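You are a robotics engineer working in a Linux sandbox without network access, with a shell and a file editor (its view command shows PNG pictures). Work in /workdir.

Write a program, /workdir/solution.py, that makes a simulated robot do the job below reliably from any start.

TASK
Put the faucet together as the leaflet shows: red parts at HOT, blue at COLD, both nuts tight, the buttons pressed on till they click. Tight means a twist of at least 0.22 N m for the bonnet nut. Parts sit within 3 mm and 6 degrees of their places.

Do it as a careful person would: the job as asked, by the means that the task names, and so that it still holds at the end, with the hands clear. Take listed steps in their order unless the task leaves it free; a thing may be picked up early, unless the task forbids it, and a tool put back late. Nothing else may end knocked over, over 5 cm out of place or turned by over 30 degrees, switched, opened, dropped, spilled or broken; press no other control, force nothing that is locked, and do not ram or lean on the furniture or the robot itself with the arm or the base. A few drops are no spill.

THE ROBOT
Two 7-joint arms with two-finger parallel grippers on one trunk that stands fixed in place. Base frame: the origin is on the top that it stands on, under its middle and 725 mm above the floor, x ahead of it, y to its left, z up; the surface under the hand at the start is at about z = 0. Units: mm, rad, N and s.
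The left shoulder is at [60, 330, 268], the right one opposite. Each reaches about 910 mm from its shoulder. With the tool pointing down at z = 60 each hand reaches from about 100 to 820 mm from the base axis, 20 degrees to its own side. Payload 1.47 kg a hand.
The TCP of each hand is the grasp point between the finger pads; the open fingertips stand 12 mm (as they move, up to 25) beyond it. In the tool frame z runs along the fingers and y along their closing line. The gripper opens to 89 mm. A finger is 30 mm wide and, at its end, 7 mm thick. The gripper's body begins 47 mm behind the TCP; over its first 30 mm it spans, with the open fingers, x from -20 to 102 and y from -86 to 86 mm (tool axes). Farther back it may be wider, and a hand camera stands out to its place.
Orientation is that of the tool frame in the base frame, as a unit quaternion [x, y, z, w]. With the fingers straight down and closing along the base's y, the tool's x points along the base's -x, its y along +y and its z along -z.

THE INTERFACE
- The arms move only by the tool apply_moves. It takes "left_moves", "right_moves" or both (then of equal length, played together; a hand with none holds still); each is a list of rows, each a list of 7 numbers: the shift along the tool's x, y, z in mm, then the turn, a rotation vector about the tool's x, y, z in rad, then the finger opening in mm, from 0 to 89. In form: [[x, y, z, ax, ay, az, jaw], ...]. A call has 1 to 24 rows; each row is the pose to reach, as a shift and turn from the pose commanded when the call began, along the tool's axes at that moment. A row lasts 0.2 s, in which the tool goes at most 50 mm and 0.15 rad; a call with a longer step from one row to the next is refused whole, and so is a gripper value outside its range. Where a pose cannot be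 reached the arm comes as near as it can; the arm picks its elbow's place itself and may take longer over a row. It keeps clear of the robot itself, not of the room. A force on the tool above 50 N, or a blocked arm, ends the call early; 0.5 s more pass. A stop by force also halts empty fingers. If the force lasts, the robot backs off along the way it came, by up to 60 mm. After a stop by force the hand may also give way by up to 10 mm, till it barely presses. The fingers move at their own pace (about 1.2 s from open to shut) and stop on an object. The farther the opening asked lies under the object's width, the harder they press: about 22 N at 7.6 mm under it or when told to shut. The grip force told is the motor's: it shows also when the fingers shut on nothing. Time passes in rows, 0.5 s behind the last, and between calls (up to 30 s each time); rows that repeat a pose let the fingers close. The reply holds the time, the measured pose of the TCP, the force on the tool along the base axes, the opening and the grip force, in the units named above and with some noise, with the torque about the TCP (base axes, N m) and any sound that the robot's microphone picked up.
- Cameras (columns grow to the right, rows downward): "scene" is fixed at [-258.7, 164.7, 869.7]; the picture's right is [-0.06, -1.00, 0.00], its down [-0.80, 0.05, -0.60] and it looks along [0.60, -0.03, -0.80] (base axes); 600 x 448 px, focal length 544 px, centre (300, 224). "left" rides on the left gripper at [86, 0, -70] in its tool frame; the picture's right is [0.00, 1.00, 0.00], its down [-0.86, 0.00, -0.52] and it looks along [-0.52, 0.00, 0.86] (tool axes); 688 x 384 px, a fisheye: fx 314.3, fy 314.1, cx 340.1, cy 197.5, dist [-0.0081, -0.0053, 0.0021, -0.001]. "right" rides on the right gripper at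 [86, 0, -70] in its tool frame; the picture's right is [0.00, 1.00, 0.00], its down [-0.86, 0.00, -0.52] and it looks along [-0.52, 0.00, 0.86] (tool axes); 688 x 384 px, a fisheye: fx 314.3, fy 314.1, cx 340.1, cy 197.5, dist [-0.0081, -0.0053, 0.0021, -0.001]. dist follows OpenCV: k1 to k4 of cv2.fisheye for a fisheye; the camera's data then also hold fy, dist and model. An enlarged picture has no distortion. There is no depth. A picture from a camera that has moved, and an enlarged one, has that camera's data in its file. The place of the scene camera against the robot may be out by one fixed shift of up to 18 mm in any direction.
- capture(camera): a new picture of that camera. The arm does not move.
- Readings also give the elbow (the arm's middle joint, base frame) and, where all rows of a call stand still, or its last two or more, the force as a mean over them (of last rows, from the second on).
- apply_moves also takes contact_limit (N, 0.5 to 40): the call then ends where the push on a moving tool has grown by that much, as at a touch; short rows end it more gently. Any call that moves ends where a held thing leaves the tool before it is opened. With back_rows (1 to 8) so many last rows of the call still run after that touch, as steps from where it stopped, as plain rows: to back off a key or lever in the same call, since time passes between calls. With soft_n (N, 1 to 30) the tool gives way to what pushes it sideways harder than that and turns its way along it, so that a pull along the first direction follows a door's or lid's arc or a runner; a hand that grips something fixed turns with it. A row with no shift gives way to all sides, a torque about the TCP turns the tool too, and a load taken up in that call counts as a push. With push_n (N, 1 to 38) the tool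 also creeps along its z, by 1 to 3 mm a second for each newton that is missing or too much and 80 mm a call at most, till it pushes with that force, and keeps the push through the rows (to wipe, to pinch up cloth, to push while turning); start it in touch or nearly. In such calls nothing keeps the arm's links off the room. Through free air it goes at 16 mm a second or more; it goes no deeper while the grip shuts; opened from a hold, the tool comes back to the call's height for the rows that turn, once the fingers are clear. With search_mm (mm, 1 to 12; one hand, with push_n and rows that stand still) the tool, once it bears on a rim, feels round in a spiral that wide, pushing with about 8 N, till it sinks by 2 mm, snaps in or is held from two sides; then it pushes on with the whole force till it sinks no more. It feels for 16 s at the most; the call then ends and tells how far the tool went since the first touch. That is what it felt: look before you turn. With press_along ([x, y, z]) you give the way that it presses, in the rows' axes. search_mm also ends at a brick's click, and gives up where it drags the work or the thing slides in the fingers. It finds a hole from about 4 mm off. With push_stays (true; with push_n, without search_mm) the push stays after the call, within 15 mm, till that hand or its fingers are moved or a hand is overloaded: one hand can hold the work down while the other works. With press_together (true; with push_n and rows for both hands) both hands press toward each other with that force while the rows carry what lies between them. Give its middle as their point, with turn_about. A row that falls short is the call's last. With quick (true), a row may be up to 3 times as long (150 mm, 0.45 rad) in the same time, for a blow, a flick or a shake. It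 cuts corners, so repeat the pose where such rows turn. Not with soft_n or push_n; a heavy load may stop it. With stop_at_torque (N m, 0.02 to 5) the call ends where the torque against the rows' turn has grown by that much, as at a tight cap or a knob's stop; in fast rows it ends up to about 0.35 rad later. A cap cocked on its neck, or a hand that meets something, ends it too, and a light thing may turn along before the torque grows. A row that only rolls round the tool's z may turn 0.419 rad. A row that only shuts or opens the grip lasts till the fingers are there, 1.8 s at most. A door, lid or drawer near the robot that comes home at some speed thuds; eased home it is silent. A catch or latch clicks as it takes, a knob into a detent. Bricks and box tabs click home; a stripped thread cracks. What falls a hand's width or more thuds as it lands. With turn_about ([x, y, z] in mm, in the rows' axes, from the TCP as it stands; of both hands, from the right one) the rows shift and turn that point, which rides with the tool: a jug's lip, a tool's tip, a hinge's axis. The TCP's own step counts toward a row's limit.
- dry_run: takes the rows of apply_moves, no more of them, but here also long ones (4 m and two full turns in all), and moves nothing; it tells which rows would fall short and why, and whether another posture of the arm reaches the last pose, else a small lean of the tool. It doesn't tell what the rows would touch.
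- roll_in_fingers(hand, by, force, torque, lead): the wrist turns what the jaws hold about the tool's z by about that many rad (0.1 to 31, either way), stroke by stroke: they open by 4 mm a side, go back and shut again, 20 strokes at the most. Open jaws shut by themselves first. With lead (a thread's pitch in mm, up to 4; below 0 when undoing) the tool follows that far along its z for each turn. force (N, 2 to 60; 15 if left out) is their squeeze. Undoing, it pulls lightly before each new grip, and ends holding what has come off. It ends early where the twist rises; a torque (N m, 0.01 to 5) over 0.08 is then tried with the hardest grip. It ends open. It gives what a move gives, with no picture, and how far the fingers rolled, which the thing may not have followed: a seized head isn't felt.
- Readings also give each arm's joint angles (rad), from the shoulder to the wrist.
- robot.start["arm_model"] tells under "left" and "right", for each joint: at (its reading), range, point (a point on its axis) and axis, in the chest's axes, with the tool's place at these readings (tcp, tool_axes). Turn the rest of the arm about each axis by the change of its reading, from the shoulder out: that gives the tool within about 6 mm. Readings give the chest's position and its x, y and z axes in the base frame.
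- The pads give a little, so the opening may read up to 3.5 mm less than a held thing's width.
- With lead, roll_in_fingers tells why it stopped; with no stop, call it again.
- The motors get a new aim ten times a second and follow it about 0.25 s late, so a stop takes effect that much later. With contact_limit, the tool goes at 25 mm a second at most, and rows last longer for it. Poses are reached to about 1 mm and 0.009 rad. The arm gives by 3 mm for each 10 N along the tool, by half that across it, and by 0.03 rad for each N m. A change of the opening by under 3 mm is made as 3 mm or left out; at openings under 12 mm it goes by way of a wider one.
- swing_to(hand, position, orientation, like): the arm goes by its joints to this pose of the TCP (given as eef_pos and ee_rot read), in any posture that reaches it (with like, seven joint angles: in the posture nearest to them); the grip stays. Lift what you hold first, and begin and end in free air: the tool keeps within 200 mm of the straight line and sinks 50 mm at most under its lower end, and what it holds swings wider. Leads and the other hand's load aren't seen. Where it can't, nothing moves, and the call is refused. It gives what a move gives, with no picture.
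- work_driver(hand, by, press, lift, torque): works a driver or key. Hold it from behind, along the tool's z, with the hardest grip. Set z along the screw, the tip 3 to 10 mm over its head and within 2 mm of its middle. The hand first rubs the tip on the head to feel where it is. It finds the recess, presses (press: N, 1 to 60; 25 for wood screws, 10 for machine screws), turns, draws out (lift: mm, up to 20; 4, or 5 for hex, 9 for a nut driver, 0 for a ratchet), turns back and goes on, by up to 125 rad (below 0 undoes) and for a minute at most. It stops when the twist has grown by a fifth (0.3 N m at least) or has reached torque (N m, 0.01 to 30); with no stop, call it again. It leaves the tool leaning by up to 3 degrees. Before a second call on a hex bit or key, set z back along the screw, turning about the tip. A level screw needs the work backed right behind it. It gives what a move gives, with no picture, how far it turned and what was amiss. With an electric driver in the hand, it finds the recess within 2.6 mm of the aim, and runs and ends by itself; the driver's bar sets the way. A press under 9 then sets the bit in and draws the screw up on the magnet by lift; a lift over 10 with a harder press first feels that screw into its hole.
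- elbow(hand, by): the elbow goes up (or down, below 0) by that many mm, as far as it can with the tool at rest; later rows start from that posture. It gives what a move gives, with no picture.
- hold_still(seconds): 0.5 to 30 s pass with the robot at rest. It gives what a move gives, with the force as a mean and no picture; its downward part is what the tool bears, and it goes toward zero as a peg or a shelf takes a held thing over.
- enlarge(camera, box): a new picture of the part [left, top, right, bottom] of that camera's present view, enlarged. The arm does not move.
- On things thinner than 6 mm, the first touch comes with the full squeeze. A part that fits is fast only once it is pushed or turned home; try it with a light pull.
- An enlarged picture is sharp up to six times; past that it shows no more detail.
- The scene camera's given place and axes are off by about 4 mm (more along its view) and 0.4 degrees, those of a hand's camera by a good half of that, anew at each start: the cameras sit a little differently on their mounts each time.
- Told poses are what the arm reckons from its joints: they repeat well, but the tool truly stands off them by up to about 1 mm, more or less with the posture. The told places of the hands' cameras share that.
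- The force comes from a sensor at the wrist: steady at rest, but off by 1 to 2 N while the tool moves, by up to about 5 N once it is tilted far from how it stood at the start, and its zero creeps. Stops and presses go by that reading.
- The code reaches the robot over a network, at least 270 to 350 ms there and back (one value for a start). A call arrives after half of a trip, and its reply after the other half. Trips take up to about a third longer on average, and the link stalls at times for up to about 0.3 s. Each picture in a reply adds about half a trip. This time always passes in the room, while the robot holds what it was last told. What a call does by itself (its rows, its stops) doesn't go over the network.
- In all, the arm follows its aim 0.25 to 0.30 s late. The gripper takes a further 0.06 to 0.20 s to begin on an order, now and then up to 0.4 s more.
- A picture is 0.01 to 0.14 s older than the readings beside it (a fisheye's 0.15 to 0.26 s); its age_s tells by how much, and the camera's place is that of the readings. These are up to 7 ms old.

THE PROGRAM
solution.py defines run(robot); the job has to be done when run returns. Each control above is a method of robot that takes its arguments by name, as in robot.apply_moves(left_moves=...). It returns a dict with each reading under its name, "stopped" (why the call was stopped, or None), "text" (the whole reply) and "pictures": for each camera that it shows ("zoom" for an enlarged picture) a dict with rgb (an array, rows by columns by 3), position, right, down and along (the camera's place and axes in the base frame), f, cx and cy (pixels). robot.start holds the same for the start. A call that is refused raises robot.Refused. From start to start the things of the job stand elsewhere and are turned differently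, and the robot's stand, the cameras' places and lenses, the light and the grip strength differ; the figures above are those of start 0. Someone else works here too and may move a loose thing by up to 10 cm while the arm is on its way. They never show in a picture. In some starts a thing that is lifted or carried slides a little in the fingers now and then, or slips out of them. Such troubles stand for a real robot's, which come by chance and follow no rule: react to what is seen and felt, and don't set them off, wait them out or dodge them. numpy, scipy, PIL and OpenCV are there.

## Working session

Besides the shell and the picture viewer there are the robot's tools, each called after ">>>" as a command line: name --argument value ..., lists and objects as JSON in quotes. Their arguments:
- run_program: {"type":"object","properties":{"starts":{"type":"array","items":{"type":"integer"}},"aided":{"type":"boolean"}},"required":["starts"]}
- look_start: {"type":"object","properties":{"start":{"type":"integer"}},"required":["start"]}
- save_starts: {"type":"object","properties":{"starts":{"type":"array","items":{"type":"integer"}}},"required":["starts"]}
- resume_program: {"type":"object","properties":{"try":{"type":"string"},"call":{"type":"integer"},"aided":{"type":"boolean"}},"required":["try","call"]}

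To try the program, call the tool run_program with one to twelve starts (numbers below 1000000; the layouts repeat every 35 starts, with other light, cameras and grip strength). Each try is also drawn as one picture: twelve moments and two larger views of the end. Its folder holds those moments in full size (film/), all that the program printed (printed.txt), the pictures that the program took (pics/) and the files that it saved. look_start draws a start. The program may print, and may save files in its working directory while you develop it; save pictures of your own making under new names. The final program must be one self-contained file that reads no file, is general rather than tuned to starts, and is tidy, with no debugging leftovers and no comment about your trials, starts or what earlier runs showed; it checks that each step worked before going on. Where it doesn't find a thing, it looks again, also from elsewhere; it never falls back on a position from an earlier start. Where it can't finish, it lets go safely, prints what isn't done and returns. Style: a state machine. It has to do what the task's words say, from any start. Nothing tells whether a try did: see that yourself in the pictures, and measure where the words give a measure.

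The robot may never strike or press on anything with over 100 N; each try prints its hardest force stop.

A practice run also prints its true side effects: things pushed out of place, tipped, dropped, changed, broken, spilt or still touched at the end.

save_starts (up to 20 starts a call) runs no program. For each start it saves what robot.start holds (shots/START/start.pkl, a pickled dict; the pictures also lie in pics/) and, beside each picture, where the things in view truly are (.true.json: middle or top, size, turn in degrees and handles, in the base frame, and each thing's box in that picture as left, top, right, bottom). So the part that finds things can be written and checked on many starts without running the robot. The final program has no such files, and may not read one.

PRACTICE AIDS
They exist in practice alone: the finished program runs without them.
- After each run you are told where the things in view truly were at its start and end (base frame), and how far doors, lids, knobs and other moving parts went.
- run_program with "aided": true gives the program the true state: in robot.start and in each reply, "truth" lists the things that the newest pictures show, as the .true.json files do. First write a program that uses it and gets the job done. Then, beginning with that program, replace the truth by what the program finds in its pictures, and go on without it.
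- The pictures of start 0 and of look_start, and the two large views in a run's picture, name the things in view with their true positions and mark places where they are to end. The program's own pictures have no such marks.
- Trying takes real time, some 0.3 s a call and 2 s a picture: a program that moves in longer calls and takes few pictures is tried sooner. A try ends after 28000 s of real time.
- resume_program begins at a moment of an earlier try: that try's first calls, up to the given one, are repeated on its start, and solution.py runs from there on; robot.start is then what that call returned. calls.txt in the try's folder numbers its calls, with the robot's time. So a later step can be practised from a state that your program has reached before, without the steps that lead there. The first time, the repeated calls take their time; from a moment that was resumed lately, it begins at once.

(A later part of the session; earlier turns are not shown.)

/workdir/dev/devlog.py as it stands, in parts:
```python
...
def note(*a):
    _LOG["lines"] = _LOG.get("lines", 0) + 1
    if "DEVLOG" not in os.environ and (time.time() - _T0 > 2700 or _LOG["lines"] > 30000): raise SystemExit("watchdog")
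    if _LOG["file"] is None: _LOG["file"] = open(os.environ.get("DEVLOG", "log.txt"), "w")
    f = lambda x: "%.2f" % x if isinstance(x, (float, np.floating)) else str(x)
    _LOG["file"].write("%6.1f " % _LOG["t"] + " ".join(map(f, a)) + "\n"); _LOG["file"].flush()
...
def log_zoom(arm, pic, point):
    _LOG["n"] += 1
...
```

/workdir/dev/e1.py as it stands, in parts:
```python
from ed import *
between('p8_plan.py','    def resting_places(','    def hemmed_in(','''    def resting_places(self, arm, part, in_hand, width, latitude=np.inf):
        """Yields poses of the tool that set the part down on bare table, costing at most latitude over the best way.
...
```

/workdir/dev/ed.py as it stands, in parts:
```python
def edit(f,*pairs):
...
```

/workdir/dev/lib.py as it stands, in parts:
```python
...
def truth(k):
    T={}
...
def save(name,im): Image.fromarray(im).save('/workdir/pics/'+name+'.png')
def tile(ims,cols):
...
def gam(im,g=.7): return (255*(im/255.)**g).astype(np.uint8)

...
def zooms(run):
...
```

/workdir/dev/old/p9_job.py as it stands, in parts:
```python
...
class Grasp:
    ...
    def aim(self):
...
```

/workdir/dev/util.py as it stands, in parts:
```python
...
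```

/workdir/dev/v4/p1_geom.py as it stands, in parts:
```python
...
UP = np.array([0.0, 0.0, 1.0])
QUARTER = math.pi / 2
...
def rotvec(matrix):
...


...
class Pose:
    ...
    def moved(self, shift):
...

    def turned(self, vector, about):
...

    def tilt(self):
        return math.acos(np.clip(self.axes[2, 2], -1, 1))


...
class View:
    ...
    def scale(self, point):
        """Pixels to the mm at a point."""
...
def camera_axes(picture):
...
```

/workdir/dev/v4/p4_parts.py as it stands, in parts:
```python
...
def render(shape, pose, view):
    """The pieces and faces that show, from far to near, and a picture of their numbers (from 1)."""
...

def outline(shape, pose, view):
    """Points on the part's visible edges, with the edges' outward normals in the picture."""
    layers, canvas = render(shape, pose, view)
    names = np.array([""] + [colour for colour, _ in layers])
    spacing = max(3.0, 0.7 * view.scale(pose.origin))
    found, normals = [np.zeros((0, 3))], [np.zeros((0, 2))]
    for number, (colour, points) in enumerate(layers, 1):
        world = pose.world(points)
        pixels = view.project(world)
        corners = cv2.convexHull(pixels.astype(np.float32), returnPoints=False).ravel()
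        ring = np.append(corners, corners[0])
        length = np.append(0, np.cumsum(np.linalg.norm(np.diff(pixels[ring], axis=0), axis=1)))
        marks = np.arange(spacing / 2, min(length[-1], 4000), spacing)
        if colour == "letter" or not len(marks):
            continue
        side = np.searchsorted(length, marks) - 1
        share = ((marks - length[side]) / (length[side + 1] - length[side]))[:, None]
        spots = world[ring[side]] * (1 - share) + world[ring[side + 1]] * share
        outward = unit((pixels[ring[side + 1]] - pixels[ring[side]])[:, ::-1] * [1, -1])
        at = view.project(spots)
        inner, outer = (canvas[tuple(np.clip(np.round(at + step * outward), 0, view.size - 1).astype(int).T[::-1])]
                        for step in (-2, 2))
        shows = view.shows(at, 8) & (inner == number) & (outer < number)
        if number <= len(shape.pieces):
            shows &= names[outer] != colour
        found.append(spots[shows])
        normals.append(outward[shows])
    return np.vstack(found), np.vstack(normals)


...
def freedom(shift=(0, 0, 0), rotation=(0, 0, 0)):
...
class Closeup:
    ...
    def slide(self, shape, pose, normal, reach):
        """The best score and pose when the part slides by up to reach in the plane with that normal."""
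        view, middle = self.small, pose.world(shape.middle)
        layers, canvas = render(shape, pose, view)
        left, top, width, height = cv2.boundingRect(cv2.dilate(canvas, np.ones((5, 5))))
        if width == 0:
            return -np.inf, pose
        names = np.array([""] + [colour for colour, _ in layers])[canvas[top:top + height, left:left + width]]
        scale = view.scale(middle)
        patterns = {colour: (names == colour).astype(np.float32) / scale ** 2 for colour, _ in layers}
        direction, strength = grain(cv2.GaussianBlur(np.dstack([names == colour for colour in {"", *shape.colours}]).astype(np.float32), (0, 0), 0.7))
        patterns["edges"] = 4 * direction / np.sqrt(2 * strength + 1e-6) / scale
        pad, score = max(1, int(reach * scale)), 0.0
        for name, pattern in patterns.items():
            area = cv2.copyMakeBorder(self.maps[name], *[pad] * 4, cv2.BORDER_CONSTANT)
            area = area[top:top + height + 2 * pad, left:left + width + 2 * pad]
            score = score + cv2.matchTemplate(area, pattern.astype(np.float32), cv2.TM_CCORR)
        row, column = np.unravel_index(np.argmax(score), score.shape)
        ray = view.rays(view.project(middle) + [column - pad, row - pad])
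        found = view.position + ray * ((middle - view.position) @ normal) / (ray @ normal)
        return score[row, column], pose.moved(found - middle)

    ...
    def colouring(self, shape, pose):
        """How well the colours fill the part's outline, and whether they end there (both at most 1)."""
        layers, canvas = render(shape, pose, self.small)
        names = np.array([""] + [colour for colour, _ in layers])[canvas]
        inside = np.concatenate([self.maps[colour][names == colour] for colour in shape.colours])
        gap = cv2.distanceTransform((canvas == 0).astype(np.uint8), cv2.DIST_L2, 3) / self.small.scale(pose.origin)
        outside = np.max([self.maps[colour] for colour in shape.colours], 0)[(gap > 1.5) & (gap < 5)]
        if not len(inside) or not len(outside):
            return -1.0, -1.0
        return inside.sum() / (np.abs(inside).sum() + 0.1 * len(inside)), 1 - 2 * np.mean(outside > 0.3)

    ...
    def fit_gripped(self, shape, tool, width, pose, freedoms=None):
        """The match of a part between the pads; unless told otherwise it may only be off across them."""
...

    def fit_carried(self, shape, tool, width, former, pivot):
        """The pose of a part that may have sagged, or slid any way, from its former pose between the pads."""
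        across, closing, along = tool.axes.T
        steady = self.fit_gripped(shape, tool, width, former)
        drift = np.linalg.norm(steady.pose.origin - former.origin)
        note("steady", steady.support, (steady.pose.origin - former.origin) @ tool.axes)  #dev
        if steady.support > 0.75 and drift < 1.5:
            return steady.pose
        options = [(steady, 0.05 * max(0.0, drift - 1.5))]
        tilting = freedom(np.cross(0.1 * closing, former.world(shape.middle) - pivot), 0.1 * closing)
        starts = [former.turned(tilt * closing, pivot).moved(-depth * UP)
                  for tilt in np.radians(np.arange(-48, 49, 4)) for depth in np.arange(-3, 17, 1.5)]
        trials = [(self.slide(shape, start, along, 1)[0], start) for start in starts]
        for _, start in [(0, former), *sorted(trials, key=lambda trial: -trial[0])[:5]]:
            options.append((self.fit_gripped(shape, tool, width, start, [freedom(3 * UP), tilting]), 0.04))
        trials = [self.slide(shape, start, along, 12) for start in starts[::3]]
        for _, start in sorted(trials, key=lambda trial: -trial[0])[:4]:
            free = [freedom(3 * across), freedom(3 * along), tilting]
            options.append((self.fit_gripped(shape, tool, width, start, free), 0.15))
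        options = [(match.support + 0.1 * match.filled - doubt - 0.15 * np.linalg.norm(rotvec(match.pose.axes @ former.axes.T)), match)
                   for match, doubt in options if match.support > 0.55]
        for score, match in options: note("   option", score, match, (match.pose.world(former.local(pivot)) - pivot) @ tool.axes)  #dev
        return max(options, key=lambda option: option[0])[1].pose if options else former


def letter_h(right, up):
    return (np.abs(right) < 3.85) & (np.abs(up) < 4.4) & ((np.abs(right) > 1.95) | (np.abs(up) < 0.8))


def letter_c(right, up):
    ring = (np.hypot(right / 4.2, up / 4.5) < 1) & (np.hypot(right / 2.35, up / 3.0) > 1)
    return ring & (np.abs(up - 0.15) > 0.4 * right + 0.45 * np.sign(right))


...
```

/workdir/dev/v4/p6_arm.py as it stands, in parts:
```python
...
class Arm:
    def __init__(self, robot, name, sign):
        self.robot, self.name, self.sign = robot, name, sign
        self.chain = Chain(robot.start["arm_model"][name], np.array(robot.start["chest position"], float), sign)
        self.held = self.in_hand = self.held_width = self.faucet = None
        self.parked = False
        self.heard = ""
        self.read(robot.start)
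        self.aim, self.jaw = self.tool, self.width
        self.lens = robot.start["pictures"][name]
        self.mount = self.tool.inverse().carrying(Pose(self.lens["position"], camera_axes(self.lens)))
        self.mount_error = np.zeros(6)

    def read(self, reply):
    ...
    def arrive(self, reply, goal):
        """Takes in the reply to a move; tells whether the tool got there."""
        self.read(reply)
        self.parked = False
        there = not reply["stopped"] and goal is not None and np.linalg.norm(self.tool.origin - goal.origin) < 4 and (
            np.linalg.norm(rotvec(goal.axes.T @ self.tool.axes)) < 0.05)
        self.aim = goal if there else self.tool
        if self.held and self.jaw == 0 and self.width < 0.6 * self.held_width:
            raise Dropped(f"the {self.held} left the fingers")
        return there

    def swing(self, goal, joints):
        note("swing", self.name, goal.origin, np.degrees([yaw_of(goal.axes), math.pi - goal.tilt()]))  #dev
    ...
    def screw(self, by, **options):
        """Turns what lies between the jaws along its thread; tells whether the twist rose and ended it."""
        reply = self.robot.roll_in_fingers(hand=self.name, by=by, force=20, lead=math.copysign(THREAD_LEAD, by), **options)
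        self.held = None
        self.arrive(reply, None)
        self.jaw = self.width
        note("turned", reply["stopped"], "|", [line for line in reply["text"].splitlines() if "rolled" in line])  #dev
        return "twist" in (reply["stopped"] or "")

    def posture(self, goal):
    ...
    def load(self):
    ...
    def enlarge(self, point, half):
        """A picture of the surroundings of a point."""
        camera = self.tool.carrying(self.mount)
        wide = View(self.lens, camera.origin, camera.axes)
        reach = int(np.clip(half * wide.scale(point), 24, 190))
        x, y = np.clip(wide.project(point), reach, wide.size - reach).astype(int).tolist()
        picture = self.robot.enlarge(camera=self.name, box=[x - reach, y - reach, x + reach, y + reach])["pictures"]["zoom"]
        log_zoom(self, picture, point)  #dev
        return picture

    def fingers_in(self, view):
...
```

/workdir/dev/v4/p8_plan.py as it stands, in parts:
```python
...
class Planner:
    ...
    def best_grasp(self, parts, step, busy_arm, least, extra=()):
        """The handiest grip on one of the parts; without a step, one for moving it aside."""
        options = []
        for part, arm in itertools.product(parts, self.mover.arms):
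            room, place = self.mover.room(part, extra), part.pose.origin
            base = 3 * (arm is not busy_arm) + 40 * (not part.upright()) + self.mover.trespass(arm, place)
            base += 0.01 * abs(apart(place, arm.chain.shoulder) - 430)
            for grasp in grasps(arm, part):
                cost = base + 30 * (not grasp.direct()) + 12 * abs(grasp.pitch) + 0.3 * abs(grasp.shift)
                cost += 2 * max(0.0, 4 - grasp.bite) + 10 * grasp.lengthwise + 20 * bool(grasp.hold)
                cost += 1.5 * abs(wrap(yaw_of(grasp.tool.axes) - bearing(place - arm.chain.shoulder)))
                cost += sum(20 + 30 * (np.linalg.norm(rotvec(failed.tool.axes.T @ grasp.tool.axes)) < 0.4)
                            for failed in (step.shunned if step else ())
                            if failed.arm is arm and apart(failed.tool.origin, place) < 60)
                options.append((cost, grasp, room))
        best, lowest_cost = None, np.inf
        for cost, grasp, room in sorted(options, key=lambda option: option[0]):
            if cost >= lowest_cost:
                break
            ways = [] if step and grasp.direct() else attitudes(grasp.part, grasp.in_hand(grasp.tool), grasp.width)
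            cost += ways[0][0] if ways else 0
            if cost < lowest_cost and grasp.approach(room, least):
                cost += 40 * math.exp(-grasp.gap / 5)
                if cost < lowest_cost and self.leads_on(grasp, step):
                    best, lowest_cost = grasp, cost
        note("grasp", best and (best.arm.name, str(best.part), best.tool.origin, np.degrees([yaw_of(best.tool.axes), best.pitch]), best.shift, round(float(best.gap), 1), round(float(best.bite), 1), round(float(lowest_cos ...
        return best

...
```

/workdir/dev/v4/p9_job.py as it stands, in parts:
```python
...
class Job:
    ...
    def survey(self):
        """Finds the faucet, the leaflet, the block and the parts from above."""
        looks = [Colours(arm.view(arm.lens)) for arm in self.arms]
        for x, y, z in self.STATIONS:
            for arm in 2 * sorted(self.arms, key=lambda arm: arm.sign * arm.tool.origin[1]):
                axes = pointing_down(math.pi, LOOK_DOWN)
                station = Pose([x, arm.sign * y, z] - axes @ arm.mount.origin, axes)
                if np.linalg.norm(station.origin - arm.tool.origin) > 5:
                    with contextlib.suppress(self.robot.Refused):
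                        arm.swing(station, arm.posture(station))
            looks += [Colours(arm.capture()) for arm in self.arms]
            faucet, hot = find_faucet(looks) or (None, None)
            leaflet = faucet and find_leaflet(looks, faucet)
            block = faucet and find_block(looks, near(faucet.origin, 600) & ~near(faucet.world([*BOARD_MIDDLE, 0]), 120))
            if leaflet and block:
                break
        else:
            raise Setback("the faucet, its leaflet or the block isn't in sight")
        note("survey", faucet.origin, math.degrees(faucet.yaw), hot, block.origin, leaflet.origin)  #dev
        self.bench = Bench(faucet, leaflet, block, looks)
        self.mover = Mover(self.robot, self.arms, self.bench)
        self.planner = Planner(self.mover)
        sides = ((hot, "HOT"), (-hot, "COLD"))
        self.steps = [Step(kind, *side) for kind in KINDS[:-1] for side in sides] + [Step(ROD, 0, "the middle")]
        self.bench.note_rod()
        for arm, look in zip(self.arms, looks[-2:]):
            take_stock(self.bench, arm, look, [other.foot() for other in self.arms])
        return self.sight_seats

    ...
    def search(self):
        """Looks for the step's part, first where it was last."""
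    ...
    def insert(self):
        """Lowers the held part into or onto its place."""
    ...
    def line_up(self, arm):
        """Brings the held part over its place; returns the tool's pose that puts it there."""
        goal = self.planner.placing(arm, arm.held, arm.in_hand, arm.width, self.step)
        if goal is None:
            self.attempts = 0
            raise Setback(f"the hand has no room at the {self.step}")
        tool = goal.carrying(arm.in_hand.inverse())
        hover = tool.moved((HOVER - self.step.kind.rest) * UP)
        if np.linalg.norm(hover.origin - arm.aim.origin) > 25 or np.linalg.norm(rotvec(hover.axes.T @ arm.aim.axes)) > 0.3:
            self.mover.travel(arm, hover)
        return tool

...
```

```bash
cd /workdir/runs; awk '/STATE pick rod/{f=1} f' 015_start10/log.txt | sed 's/\["\(right\|left\) joints.*//' | cut -c1-210
```

```text
 624.1 STATE pick rod at the middle
 624.1 move right [ 446.7  -191.6   212.37] 24.79 {}
 625.9    -> [ 446.  -192.   212.7] yaw 179.4 w 24.80 f [-0.4, -0.3, 1.1] Tz -0.01 q3 0.07  
 625.9 swing right [ 274.59 -150.12  300.  ] [123.54   0.  ]
 628.5    -> [ 275.  -149.7  300.7] yaw 123.7 w 24.80 f [0.1, -0.1, 0.6] Tz -0.01 q3 -0.00  
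 628.5 swing right [207.41  28.2  157.  ] [75.  0.]
 631.1    -> [207.4  28.6 157.3] yaw 74.9 w 24.80 f [0.1, -0.5, 0.9] Tz 0.01 q3 0.05  
 631.1 zoom 57 right [207.41  28.2   45.  ]
 631.1 locate rod [[208.8  30.8  45. ] tilt 0 yaw 0.0 sup 0.95 fill 0.64 alone 1.00]
 631.1 move right [208.84  30.78  91.  ] 24.79 {'contact_limit': 6}
 635.6    -> [209.2  31.   91. ] yaw 74.9 w 24.80 f [0.1, -0.3, 1.2] Tz 0.00 q3 0.06  
 635.6 move right [208.84  30.78  91.  ] 0 {}
 637.1    -> [209.2  30.9  91. ] yaw 74.9 w 14.10 f [0.0, -0.2, 1.1] Tz 0.00 q3 0.06  
 637.1 zoom 58 right [209.26  30.57  45.  ]
 637.1 gripped 0.85 [ 0.5  -0.22 -0.  ]
 637.1 move right [208.84  30.78 157.  ] 0 {}
 639.7    -> [208.9  31.  157.2] yaw 74.9 w 14.10 f [-0.2, -0.6, 0.3] Tz -0.01 q3 0.07  
 639.7 STATE insert rod at the middle
 639.7 swing right [ 421.83 -143.67  310.  ] [-45.17   0.14]
 642.6    -> [ 422.3 -144.   310.3] yaw -45.4 w 13.70 f [0.0, -0.2, 0.3] Tz -0.01 q3 -0.05  
 642.6 swing right [ 421.83 -143.67  236.  ] [-45.17   0.14]
 644.0    -> [ 421.8 -143.8  235.6] yaw -45.2 w 13.70 f [-0.2, -0.4, 0.7] Tz 0.00 q3 -0.04  
 644.0 zoom 59 right [ 422.07 -143.62  189.6 ]
 644.0 steady 0.91 [-1.92 -0.17 -0.  ]
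 644.0    option 0.93 [[ 420.8 -142.1  189.6] tilt 0 yaw -135.2 sup 0.91 fill 0.45 alone 0.95] [-1.92 -0.17 -0.  ]
 644.0    option 0.94 [[ 421.7 -143.1  191.3] tilt 1 yaw -135.2 sup 0.93 fill 0.45 alone 0.94] [-0.01 -0.08 -1.66]
 644.0    option 0.88 [[ 430.6 -152.9  194.3] tilt 20 yaw -135.2 sup 0.93 fill 0.44 alone 0.94] [ 0.01  0.49 -2.47]
 644.0    option 0.88 [[ 430.6 -152.9  194.3] tilt 20 yaw -135.2 sup 0.93 fill 0.44 alone 0.94] [ 0.01  0.49 -2.45]
 644.0    option 0.94 [[ 427.6 -149.8  192.7] tilt 13 yaw -135.2 sup 0.97 fill 0.46 alone 0.94] [ 0.01  0.43 -2.14]
 644.0    option 0.80 [[ 433.7 -156.1  196.7] tilt 29 yaw -135.2 sup 0.88 fill 0.42 alone 0.95] [-0.29  0.53 -2.72]
 644.0    option 0.95 [[ 425.5 -147.6  191.9] tilt 8 yaw -135.2 sup 0.96 fill 0.45 alone 0.95] [-0.01  0.37 -1.96]
 644.0    option 0.78 [[ 426.2 -148.3  190.2] tilt 15 yaw -135.2 sup 0.92 fill 0.46 alone 0.95] [-3.34  0.36  0.66]
 644.0    option 0.71 [[ 426.5 -148.5  187.9] tilt 28 yaw -135.2 sup 0.89 fill 0.47 alone 0.95] [-10.28   0.29   5.88]
 644.0    option 0.79 [[ 429.8 -152.1  192.9] tilt 22 yaw -135.2 sup 0.95 fill 0.46 alone 0.94] [-1.86  0.45 -0.77]
 644.0    option 0.65 [[ 433.4 -155.7  195.1] tilt 33 yaw -135.2 sup 0.84 fill 0.45 alone 0.95] [-3.32  0.46  0.42]
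 644.0 TRUTH expected [ 425.47 -147.57  191.92] yaw -135.2 [('pop-up rod', [422.0, -143.0, 190.0], 174.0, 0)]
 644.0 carried [-0.01  0.37 -1.96] [ 0.   8.3 -0. ]
 644.0 move right [ 422.91 -144.24  195.98] 0 {}
 647.0    -> [ 423.4 -143.9  196.7] yaw -45.1 w 13.70 f [0.3, -0.1, 0.9] Tz 0.00 q3 -0.10  
 647.0 move right [ 422.91 -144.24  134.98] 0 {'contact_limit': 4}
 652.4    -> [ 422.8 -144.   140.6] yaw -45.1 w 13.70 f [-0.1, 0.1, 1.0] Tz 0.00 q3 -0.09 stopped in row 23 (right hand): the force on the tool changed by as much as was asked; the commanded pose now lies on th
 652.4 excess 0.62
 652.4 STATE check rod at the middle
 652.4 move right [ 422.8 -144.   140.6] 24.70 {}
 653.9    -> [ 422.8 -144.   140.5] yaw -45.1 w 24.40 f [0.5, -0.3, 0.8] Tz 0.00 q3 -0.09  
 653.9 move right [ 422.8  -144.    222.92] 24.70 {}
 655.7    -> [ 422.5 -144.4  223.1] yaw -45.2 w 24.40 f [0.2, -0.3, 0.9] Tz -0.01 q3 -0.08  
 655.7 TRUTH expected [ 422.12 -143.66   96.  ] yaw -135.2 [('pop-up rod', [416.0, -138.0, 95.0], 172.0, 12)]
 655.7 move right [ 422.8  -144.    222.92] 0 {}
 657.8    -> [ 422.6 -144.3  222.6] yaw -45.2 w 0.00 f [0.1, 0.0, 0.9] Tz -0.01 q3 -0.08  
 657.8 move right [ 422.12 -143.66  220.3 ] 0 {}
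 659.0    -> [ 421.7 -143.8  220. ] yaw -45.2 w 0.00 f [0.0, -0.3, 1.0] Tz 0.00 q3 -0.02  
 659.0 move right [ 422.12 -143.66  156.3 ] 0 {'contact_limit': 3}
 663.6    -> [ 422.3 -143.6  159.8] yaw -45.2 w 0.00 f [0.1, -0.7, 1.4] Tz 0.00 q3 -0.01 stopped in row 17 (right hand): the force on the tool changed by as much as was asked; the commanded pose now lies on the
 663.6 check rod felt -0.50
 663.6 move right [ 422.3  -143.6   212.42] 0 {}
 665.1    -> [ 422.3 -144.1  212.8] yaw -45.2 w 0.00 f [-0.2, -0.7, 0.4] Tz -0.01 q3 -0.01  
 665.1 STATE choose []
 665.1 STATE finish []
 665.1 swing right [ 319.91 -480.1   420.  ] [-30.   0.]
 668.0    -> [ 319.6 -480.6  420.6] yaw -30.3 w 0.00 f [-0.4, -0.3, 1.1] Tz -0.02 q3 -0.01  
```

```bash
cd /workdir/runs; for d in 015_*; do echo -n "$d: "; grep "TRUTH" $d/log.txt | grep "index button" | python3 -c "
import sys,re
for l in sys.stdin:
    e=re.search(r'expected \[(.*?)\] yaw ([-\d.]+)',l); 
    for m in re.finditer(r\"'(red|blue) index button', \[(.*?)\], ([-\d.]+), (\d+)\",l):
        z=float(m[2].split(',')[2]); print(m[1][0],'z%d'%z,'%d'%(((float(m[3])-float(e[2])-90+180)%360)-180),end=' | ')
"; echo; done; cd /workdir/dev; cat > /tmp/a.py <<'E'
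import sys; sys.path.insert(0,'/workdir/dev')
from lib import *
ims=[]
for run,ns in(('015_start13',(57,58,59)),('015_start12',(44,45,46)),('015_start10',(57,58,59))):
    Z={z['n']:z for z in zooms(run)}
    for n in ns:
        ims.append(cv2.resize(gam(load(Z[n]['file'])['rgb']),(420,420)))
save('a',tile(ims,3))
E
python3 /tmp/a.py; for k in 12 13; do grep -h -A8 '"red index' /workdir/shots/$k/pics/000_scene.true.json | tr -d '\n ' | cut -c1-300; echo; done
```

```text
015_start10: r z156 -180 | r z126 -179 | b z156 1 | b z126 1 | 
015_start12: r z157 -171 | r z126 -171 | b z71 51 | b z71 51 | b z71 52 | b z72 52 | b z72 55 | b z75 -1 | b z156 0 | b z126 0 | 
015_start13: r z156 17 | r z126 16 | b z156 1 | b z126 1 | 
015_start14: r z157 -180 | r z126 179 | b z156 0 | b z126 0 | 
015_start15: r z156 -180 | r z126 -179 | b z156 0 | b z126 0 | 
015_start16: r z72 0 | r z156 0 | r z126 0 | b z156 0 | b z126 0 | 
015_start18: r z157 0 | r z126 0 | b z156 0 | b z126 0 | 
015_start19: r z156 0 | r z126 1 | b z156 1 | b z126 1 | 
015_start3: r z155 -177 | r z126 -178 | b z156 0 | b z126 0 | 
015_start5: r z156 -1 | r z126 0 | b z156 0 | b z126 0 | 
015_start6: r z156 0 | r z126 0 | b z156 0 | b z126 0 | 
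015_start8: r z156 1 | r z126 1 | b z157 0 | b z126 0 | 
{"time_s":0.0,"things":[{"name":"redcartridge","centre":[192.0,6.0,34.0],"size":[28.0,28.0,69.0],"yaw":22.0,"tilt":0,"foot_top_z":[0.0,69.0],"box":[272,122,284,143]},{"name":"crosshandle","centre":[469.0,150.0,12.0],"size":[56.0,56.0,24.0],"yaw":34.0,"tilt":0,"foot_top_z":[0.0,24.0],"box":[390,195,4

{"time_s":0.0,"things":[{"name":"redcartridge","centre":[205.0,123.0,34.0],"size":[28.0,28.0,69.0],"yaw":137.0,"tilt":0,"foot_top_z":[0.0,69.0],"box":[279,289,292,304]},{"name":"crosshandle","centre":[330.0,-201.0,12.0],"size":[56.0,56.0,24.0],"yaw":11.0,"tilt":0,"foot_top_z":[0.0,24.0],"box":[411,2
```

View /workdir/pics/a.png

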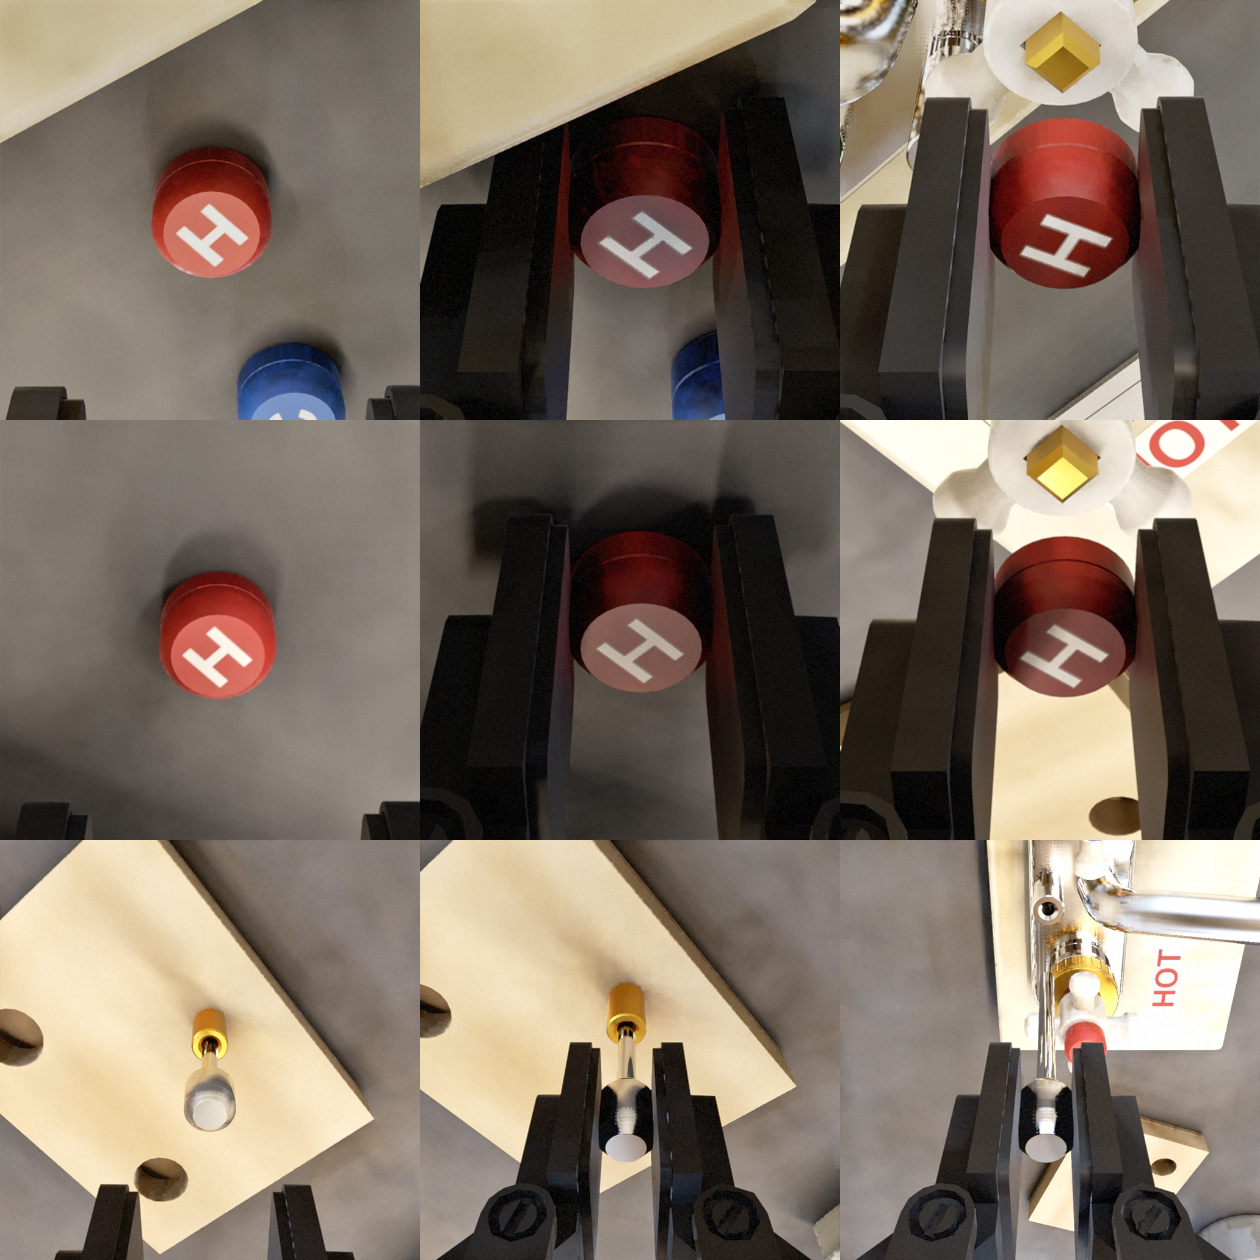

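```bash
cd /workdir/runs; for s in 6 16; do awk '/STATE pick blue cartridge/{f=1} /STATE check blue cart/{if(f)exit} f' 015_start$s/log.txt | grep -E "zoom|locate|TRUTH|gripped|carried" | cut -c1-200; grep -E "locate blue cartridge" 015_start$s/log.txt | head -3| cut -c1-200; done; cd ../dev; python3 - <<'E'
from lib import *
for k in(6,16): print([(t['name'],t['centre'],t['yaw']) for t in truth(k) if 'cartr' in t['name']])
E
```

```text
 128.5 zoom 30 left [363.95  -1.91  34.5 ]
 128.5 locate blue cartridge [[361.9  -2.8  34.5] tilt 0 yaw 81.4 sup 1.00 fill 0.64 alone 1.00]
 135.2 zoom 31 left [361.84  -2.9   34.6 ]
 135.2 gripped 0.88 [0.24 0.69 0.  ]
 141.0 zoom 32 left [ 374.35 -192.07  184.3 ]
 141.0 TRUTH expected [ 374.32 -192.51  181.85] yaw -44.8 [('blue cartridge', [374.0, -193.0, 184.0], 45.0, 0)]
 141.0 carried [ 0.01 -0.29  2.45] [0.   0.75 0.  ]
   8.8 locate blue cartridge [[364.   -1.9  34.5] tilt 0 yaw -7.0 sup 0.98 fill 0.64 alone 1.00]
   8.8 locate blue cartridge [[ 456.  -407.4   15.4] tilt 81 yaw 85.1 sup 0.10 fill -0.33 alone 1.00]
 128.5 locate blue cartridge [[361.9  -2.8  34.5] tilt 0 yaw 81.4 sup 1.00 fill 0.64 alone 1.00]
 146.1 zoom 28 right [380.87 -82.37  34.5 ]
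 146.1 locate blue cartridge [[379.5 -84.5  34.5] tilt 0 yaw 10.9 sup 0.97 fill 0.69 alone 0.79]
 153.1 zoom 29 right [379.55 -84.72  34.6 ]
 153.1 gripped 0.76 [ 0.47  0.16 -0.  ]
 157.6 zoom 30 right [ 410.51 -227.43  184.8 ]
 157.6 TRUTH expected [ 410.24 -227.99  184.8 ] yaw -45.2 [('blue cartridge', [411.0, -227.0, 184.0], -135.0, 0)]
 157.6 carried [ 0.21  0.59 -0.  ] [0. 0. 0.]
   9.1 locate blue cartridge [[380.9 -82.4  34.5] tilt 0 yaw 11.0 sup 0.95 fill 0.63 alone 1.00]
   9.1 locate blue cartridge [[ 579.6 -321.7   15.4] tilt 79 yaw 106.1 sup 0.16 fill -0.32 alone 1.00]
 146.1 locate blue cartridge [[379.5 -84.5  34.5] tilt 0 yaw 10.9 sup 0.97 fill 0.69 alone 0.79]
[('red cartridge', [169.0, -165.0, 34.0], 174.0), ('blue cartridge', [363.0, -2.0, 34.0], 171.0)]
[('red cartridge', [216.0, -30.0, 34.0], 63.0), ('blue cartridge', [380.0, -84.0, 34.0], -78.0)]
```

```bash
cd /workdir/dev; cat > /tmp/a.py <<'E'
import sys; sys.path.insert(0,'/workdir/dev')
from lib import *
ims=[]
for run,ns in(('015_start6',(30,31,32)),('015_start16',(28,29,30)),('015_start5',(31,32,33))):
    Z={z['n']:z for z in zooms(run)}
    for n in ns:
        ims.append(cv2.resize(gam(load(Z[n]['file'])['rgb']),(420,420)))
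save('a',tile(ims,3))
E
python3 /tmp/a.py
```

```text
(no output)
```

View /workdir/pics/a.png

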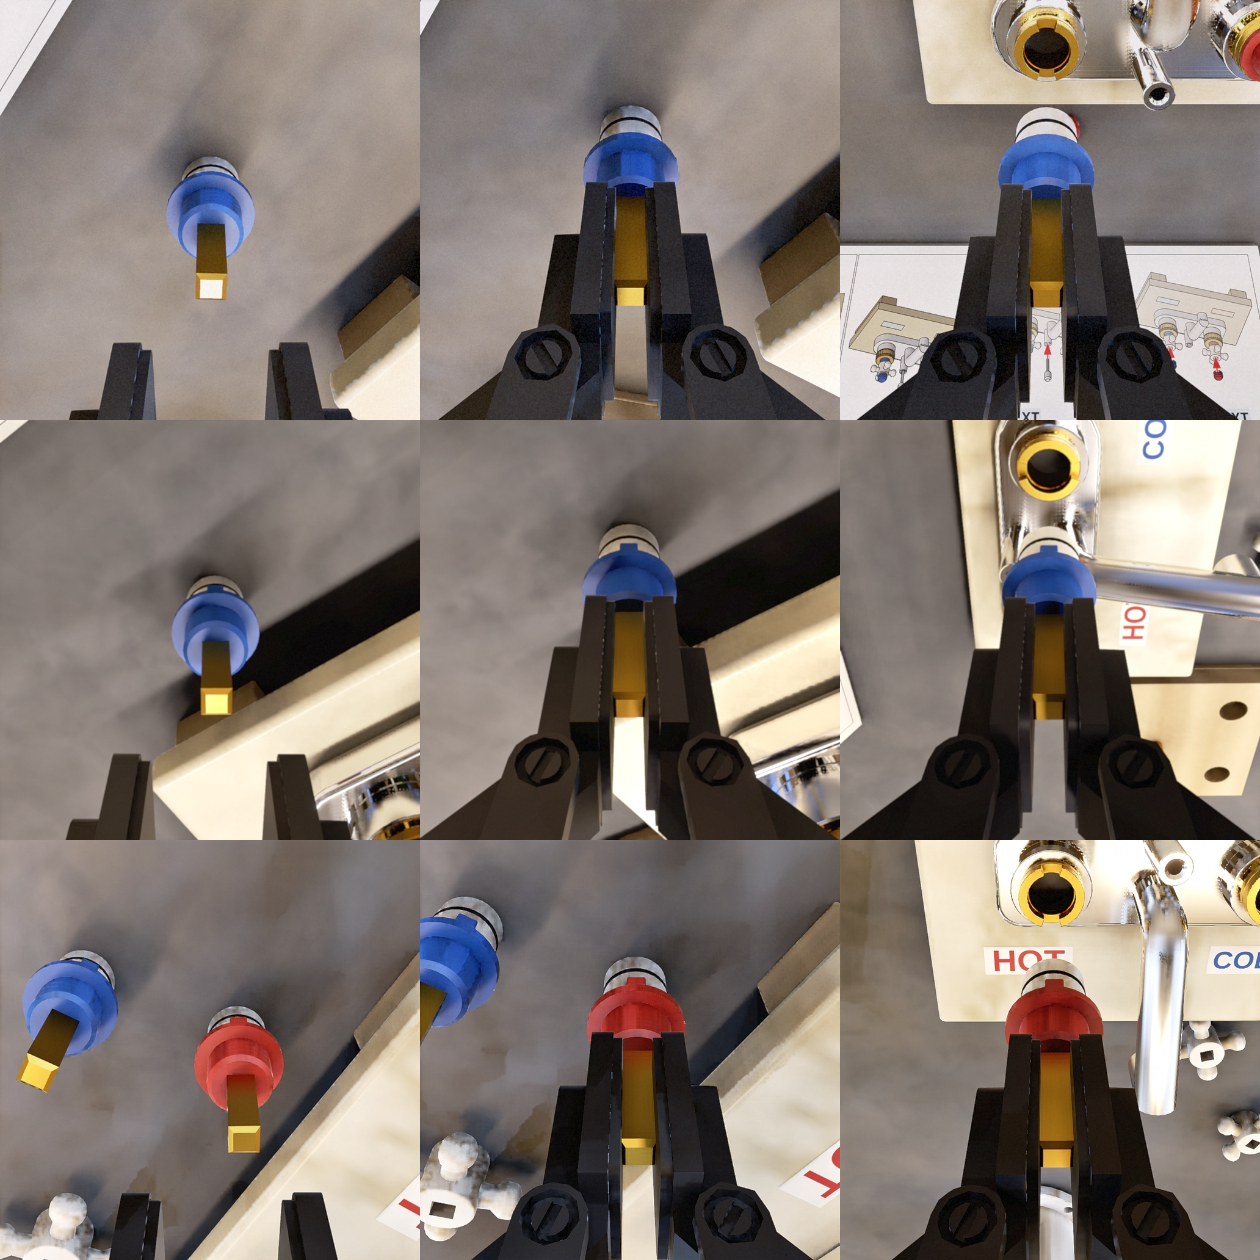

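```bash
cd /workdir/dev; cat ed.py
python3 - <<'E'
from ed import *
edit('p6_arm.py','''        self.parked = False
        self.heard = ""
''','''        self.parked, self.at_rest = False, True
        self.heard = ""
''')
edit('p6_arm.py','''        self.parked = False
        there = not reply["stopped"] and goal is not None and np.linalg.norm(self.tool.origin - goal.origin) < 4 and (
            np.linalg.norm(rotvec(goal.axes.T @ self.tool.axes)) < 0.05)
        self.aim = goal if there else self.tool
''','''        self.parked = self.at_rest = False
        miss = np.inf if reply["stopped"] or goal is None else max(
            np.linalg.norm(self.tool.origin - goal.origin), 80 * np.linalg.norm(rotvec(goal.axes.T @ self.tool.axes)))
        self.aim = goal if miss < 1.6 else self.tool
''')
edit('p6_arm.py','''        return there

''','''        return miss < 4

    def settle(self):
        if not self.at_rest:
            self.read(self.robot.hold_still(seconds=0.5))
            self.at_rest = True

''')
edit('p6_arm.py','''        """Turns what lies between the jaws along its thread; tells whether the twist rose and ended it."""
''','''        """Turns what lies between the jaws along its thread; returns how far, and why it stopped."""
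''')
edit('p6_arm.py','''        return "twist" in (reply["stopped"] or "")
''','''        return abs(reply["fingers rolled"]), reply["stopped"] or ""
''')
edit('p6_arm.py','''        """A picture of the surroundings of a point."""
''','''        """A picture of the surroundings of a point; its place is reckoned from the tool's, which moves go by."""
        self.settle()
''')
edit('p6_arm.py','''        log_zoom(self, picture, point)  #dev
        return picture
''','''        log_zoom(self, picture, point)  #dev
        return dict(picture, position=self.tool.origin + camera_axes(picture) @ (self.mount.origin @ self.mount.axes))
''')
edit('p4_parts.py','''    def fit_carried(self, shape, tool, width, former, pivot):
        """The pose of a part that may have sagged, or slid any way, from its former pose between the pads."""
''','''    def fit_carried(self, shape, tool, width, former, pivot, stiffness):
        """The pose of a part that may have sagged, or slid any way, from its former pose between the pads.

        The less likely a slide, the better it has to fit; stiffness is that doubt for each rad of tilt."""
''')
edit('p4_parts.py','''        tilting = freedom(''','''        options += [(self.fit_gripped(shape, tool, width, former.moved(-depth * UP), [freedom(2 * UP)]), 0.03)
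                    for depth in (2, 5, 8)]
        tilting = freedom(''')
edit('p4_parts.py','''[freedom(3 * UP), tilting]), 0.04))''','''[freedom(3 * UP), tilting]), 0.05))''')
edit('p4_parts.py','''        options = [(match.support + 0.1 * match.filled - doubt - 0.15 * np.linalg.norm(rotvec(match.pose.axes @ former.axes.T)), match)
                   for match, doubt in options if match.support > 0.55]
''','''        options = [(match.support + 0.1 * match.filled - doubt - stiffness * match.pose.angle_to(former), match)
                   for match, doubt in options if match.support > 0.55]
''')
edit('p4_parts.py','''if options else former

''','''if options else former

    def by_lugs(self, shape, pose):
        """A cartridge's pose, or that pose a quarter turn on if the colour of the lugs speaks for it."""
        other = pose.turned(QUARTER * pose.axes[:, 2], pose.origin)
        painted = [colours_of(*render(shape, option, self.small)) == "paint" for option in (pose, other)]
        lead = np.sum(self.maps["paint"] * (painted[1].astype(float) - painted[0]))
        note("lugs", lead / self.small.scale(pose.origin) ** 2)  #dev
        return other if lead > self.small.scale(pose.origin) ** 2 else pose

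''')
edit('p4_parts.py','''def outline(shape, pose, view):''','''def colours_of(layers, numbers):
    return np.array([""] + [colour for colour, _ in layers])[numbers]


def outline(shape, pose, view):''')
edit('p4_parts.py','''    names = np.array([""] + [colour for colour, _ in layers])
    spacing''','''    spacing''')
edit('p4_parts.py','''names[outer] != colour''','''colours_of(layers, outer) != colour''')
edit('p4_parts.py','''        names = np.array([""] + [colour for colour, _ in layers])[canvas[top:top + height, left:left + width]]''','''        names = colours_of(layers, canvas[top:top + height, left:left + width])''')
edit('p4_parts.py','''        names = np.array([""] + [colour for colour, _ in layers])[canvas]
''','''        names = colours_of(layers, canvas)
''')
edit('p1_geom.py','''    def tilt(self):''','''    def angle_to(self, other):
        return np.linalg.norm(rotvec(self.axes.T @ other.axes))

    def distance_to(self, other):
        return np.linalg.norm(self.origin - other.origin)

    def tilt(self):''')
edit('p6_arm.py','''        miss = np.inf if reply["stopped"] or goal is None else max(
            np.linalg.norm(self.tool.origin - goal.origin), 80 * np.linalg.norm(rotvec(goal.axes.T @ self.tool.axes)))
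''','''        ended = reply["stopped"] or goal is None
        miss = np.inf if ended else max(self.tool.distance_to(goal), 80 * self.tool.angle_to(goal))
''')
edit('p8_plan.py','np.linalg.norm(rotvec(failed.tool.axes.T @ grasp.tool.axes))','failed.tool.angle_to(grasp.tool)')
edit('p9_job.py','np.linalg.norm(hover.origin - arm.aim.origin) > 25 or np.linalg.norm(rotvec(hover.axes.T @ arm.aim.axes)) > 0.3','hover.distance_to(arm.aim) > 25 or hover.angle_to(arm.aim) > 0.3')
edit('p9_job.py','np.linalg.norm(station.origin - arm.tool.origin) > 5','station.distance_to(arm.tool) > 5')
edit('p4_parts.py','np.linalg.norm(steady.pose.origin - former.origin)','steady.pose.distance_to(former)')
E
grep -n "fingers rolled" -r /workdir/dev/*.py /workdir/runs/008*/printed.txt /workdir/runs/009*/printed.txt 2>/dev/null | head -5 | cut -c1-300
```

```text
def edit(f,*pairs):
    s=open(f).read()
    for a,b in zip(pairs[::2],pairs[1::2]):
        assert s.count(a)==1,(f,a,s.count(a)); s=s.replace(a,b)
    open(f,'w').write(s)
def between(f,a,b,new):
    s=open(f).read(); assert s.count(a)==1,(a,s.count(a)); i=s.index(a); j=s.index(b,i+len(a)) if b else len(s)
    open(f,'w').write(s[:i]+new+s[j:])
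/workdir/dev/p6_arm.py:103:        return abs(reply["fingers rolled"]), reply["stopped"] or ""
/workdir/dev/summ.py:28:            if len(x)>4 and not re.search(r'heard: snap.\]|fingers rolled|mean|since the first touch|twist at the',x): print('  ',t,step,'|',x[:200])
/workdir/dev/t_plan.py:22:    def roll_in_fingers(s,hand,**k): s.st[hand+'_width']=58; s.t+=90; return s.rep(stopped='twist',text='fingers rolled: 19')
/workdir/runs/009_start19/printed.txt:4:['fingers rolled: 12.008', 'strokes: 6']
/workdir/runs/009_start19/printed.txt:7:['fingers rolled: 7.191', 'strokes: 5', 'stopped: the twist at the wrist rose to the torque asked for']
```

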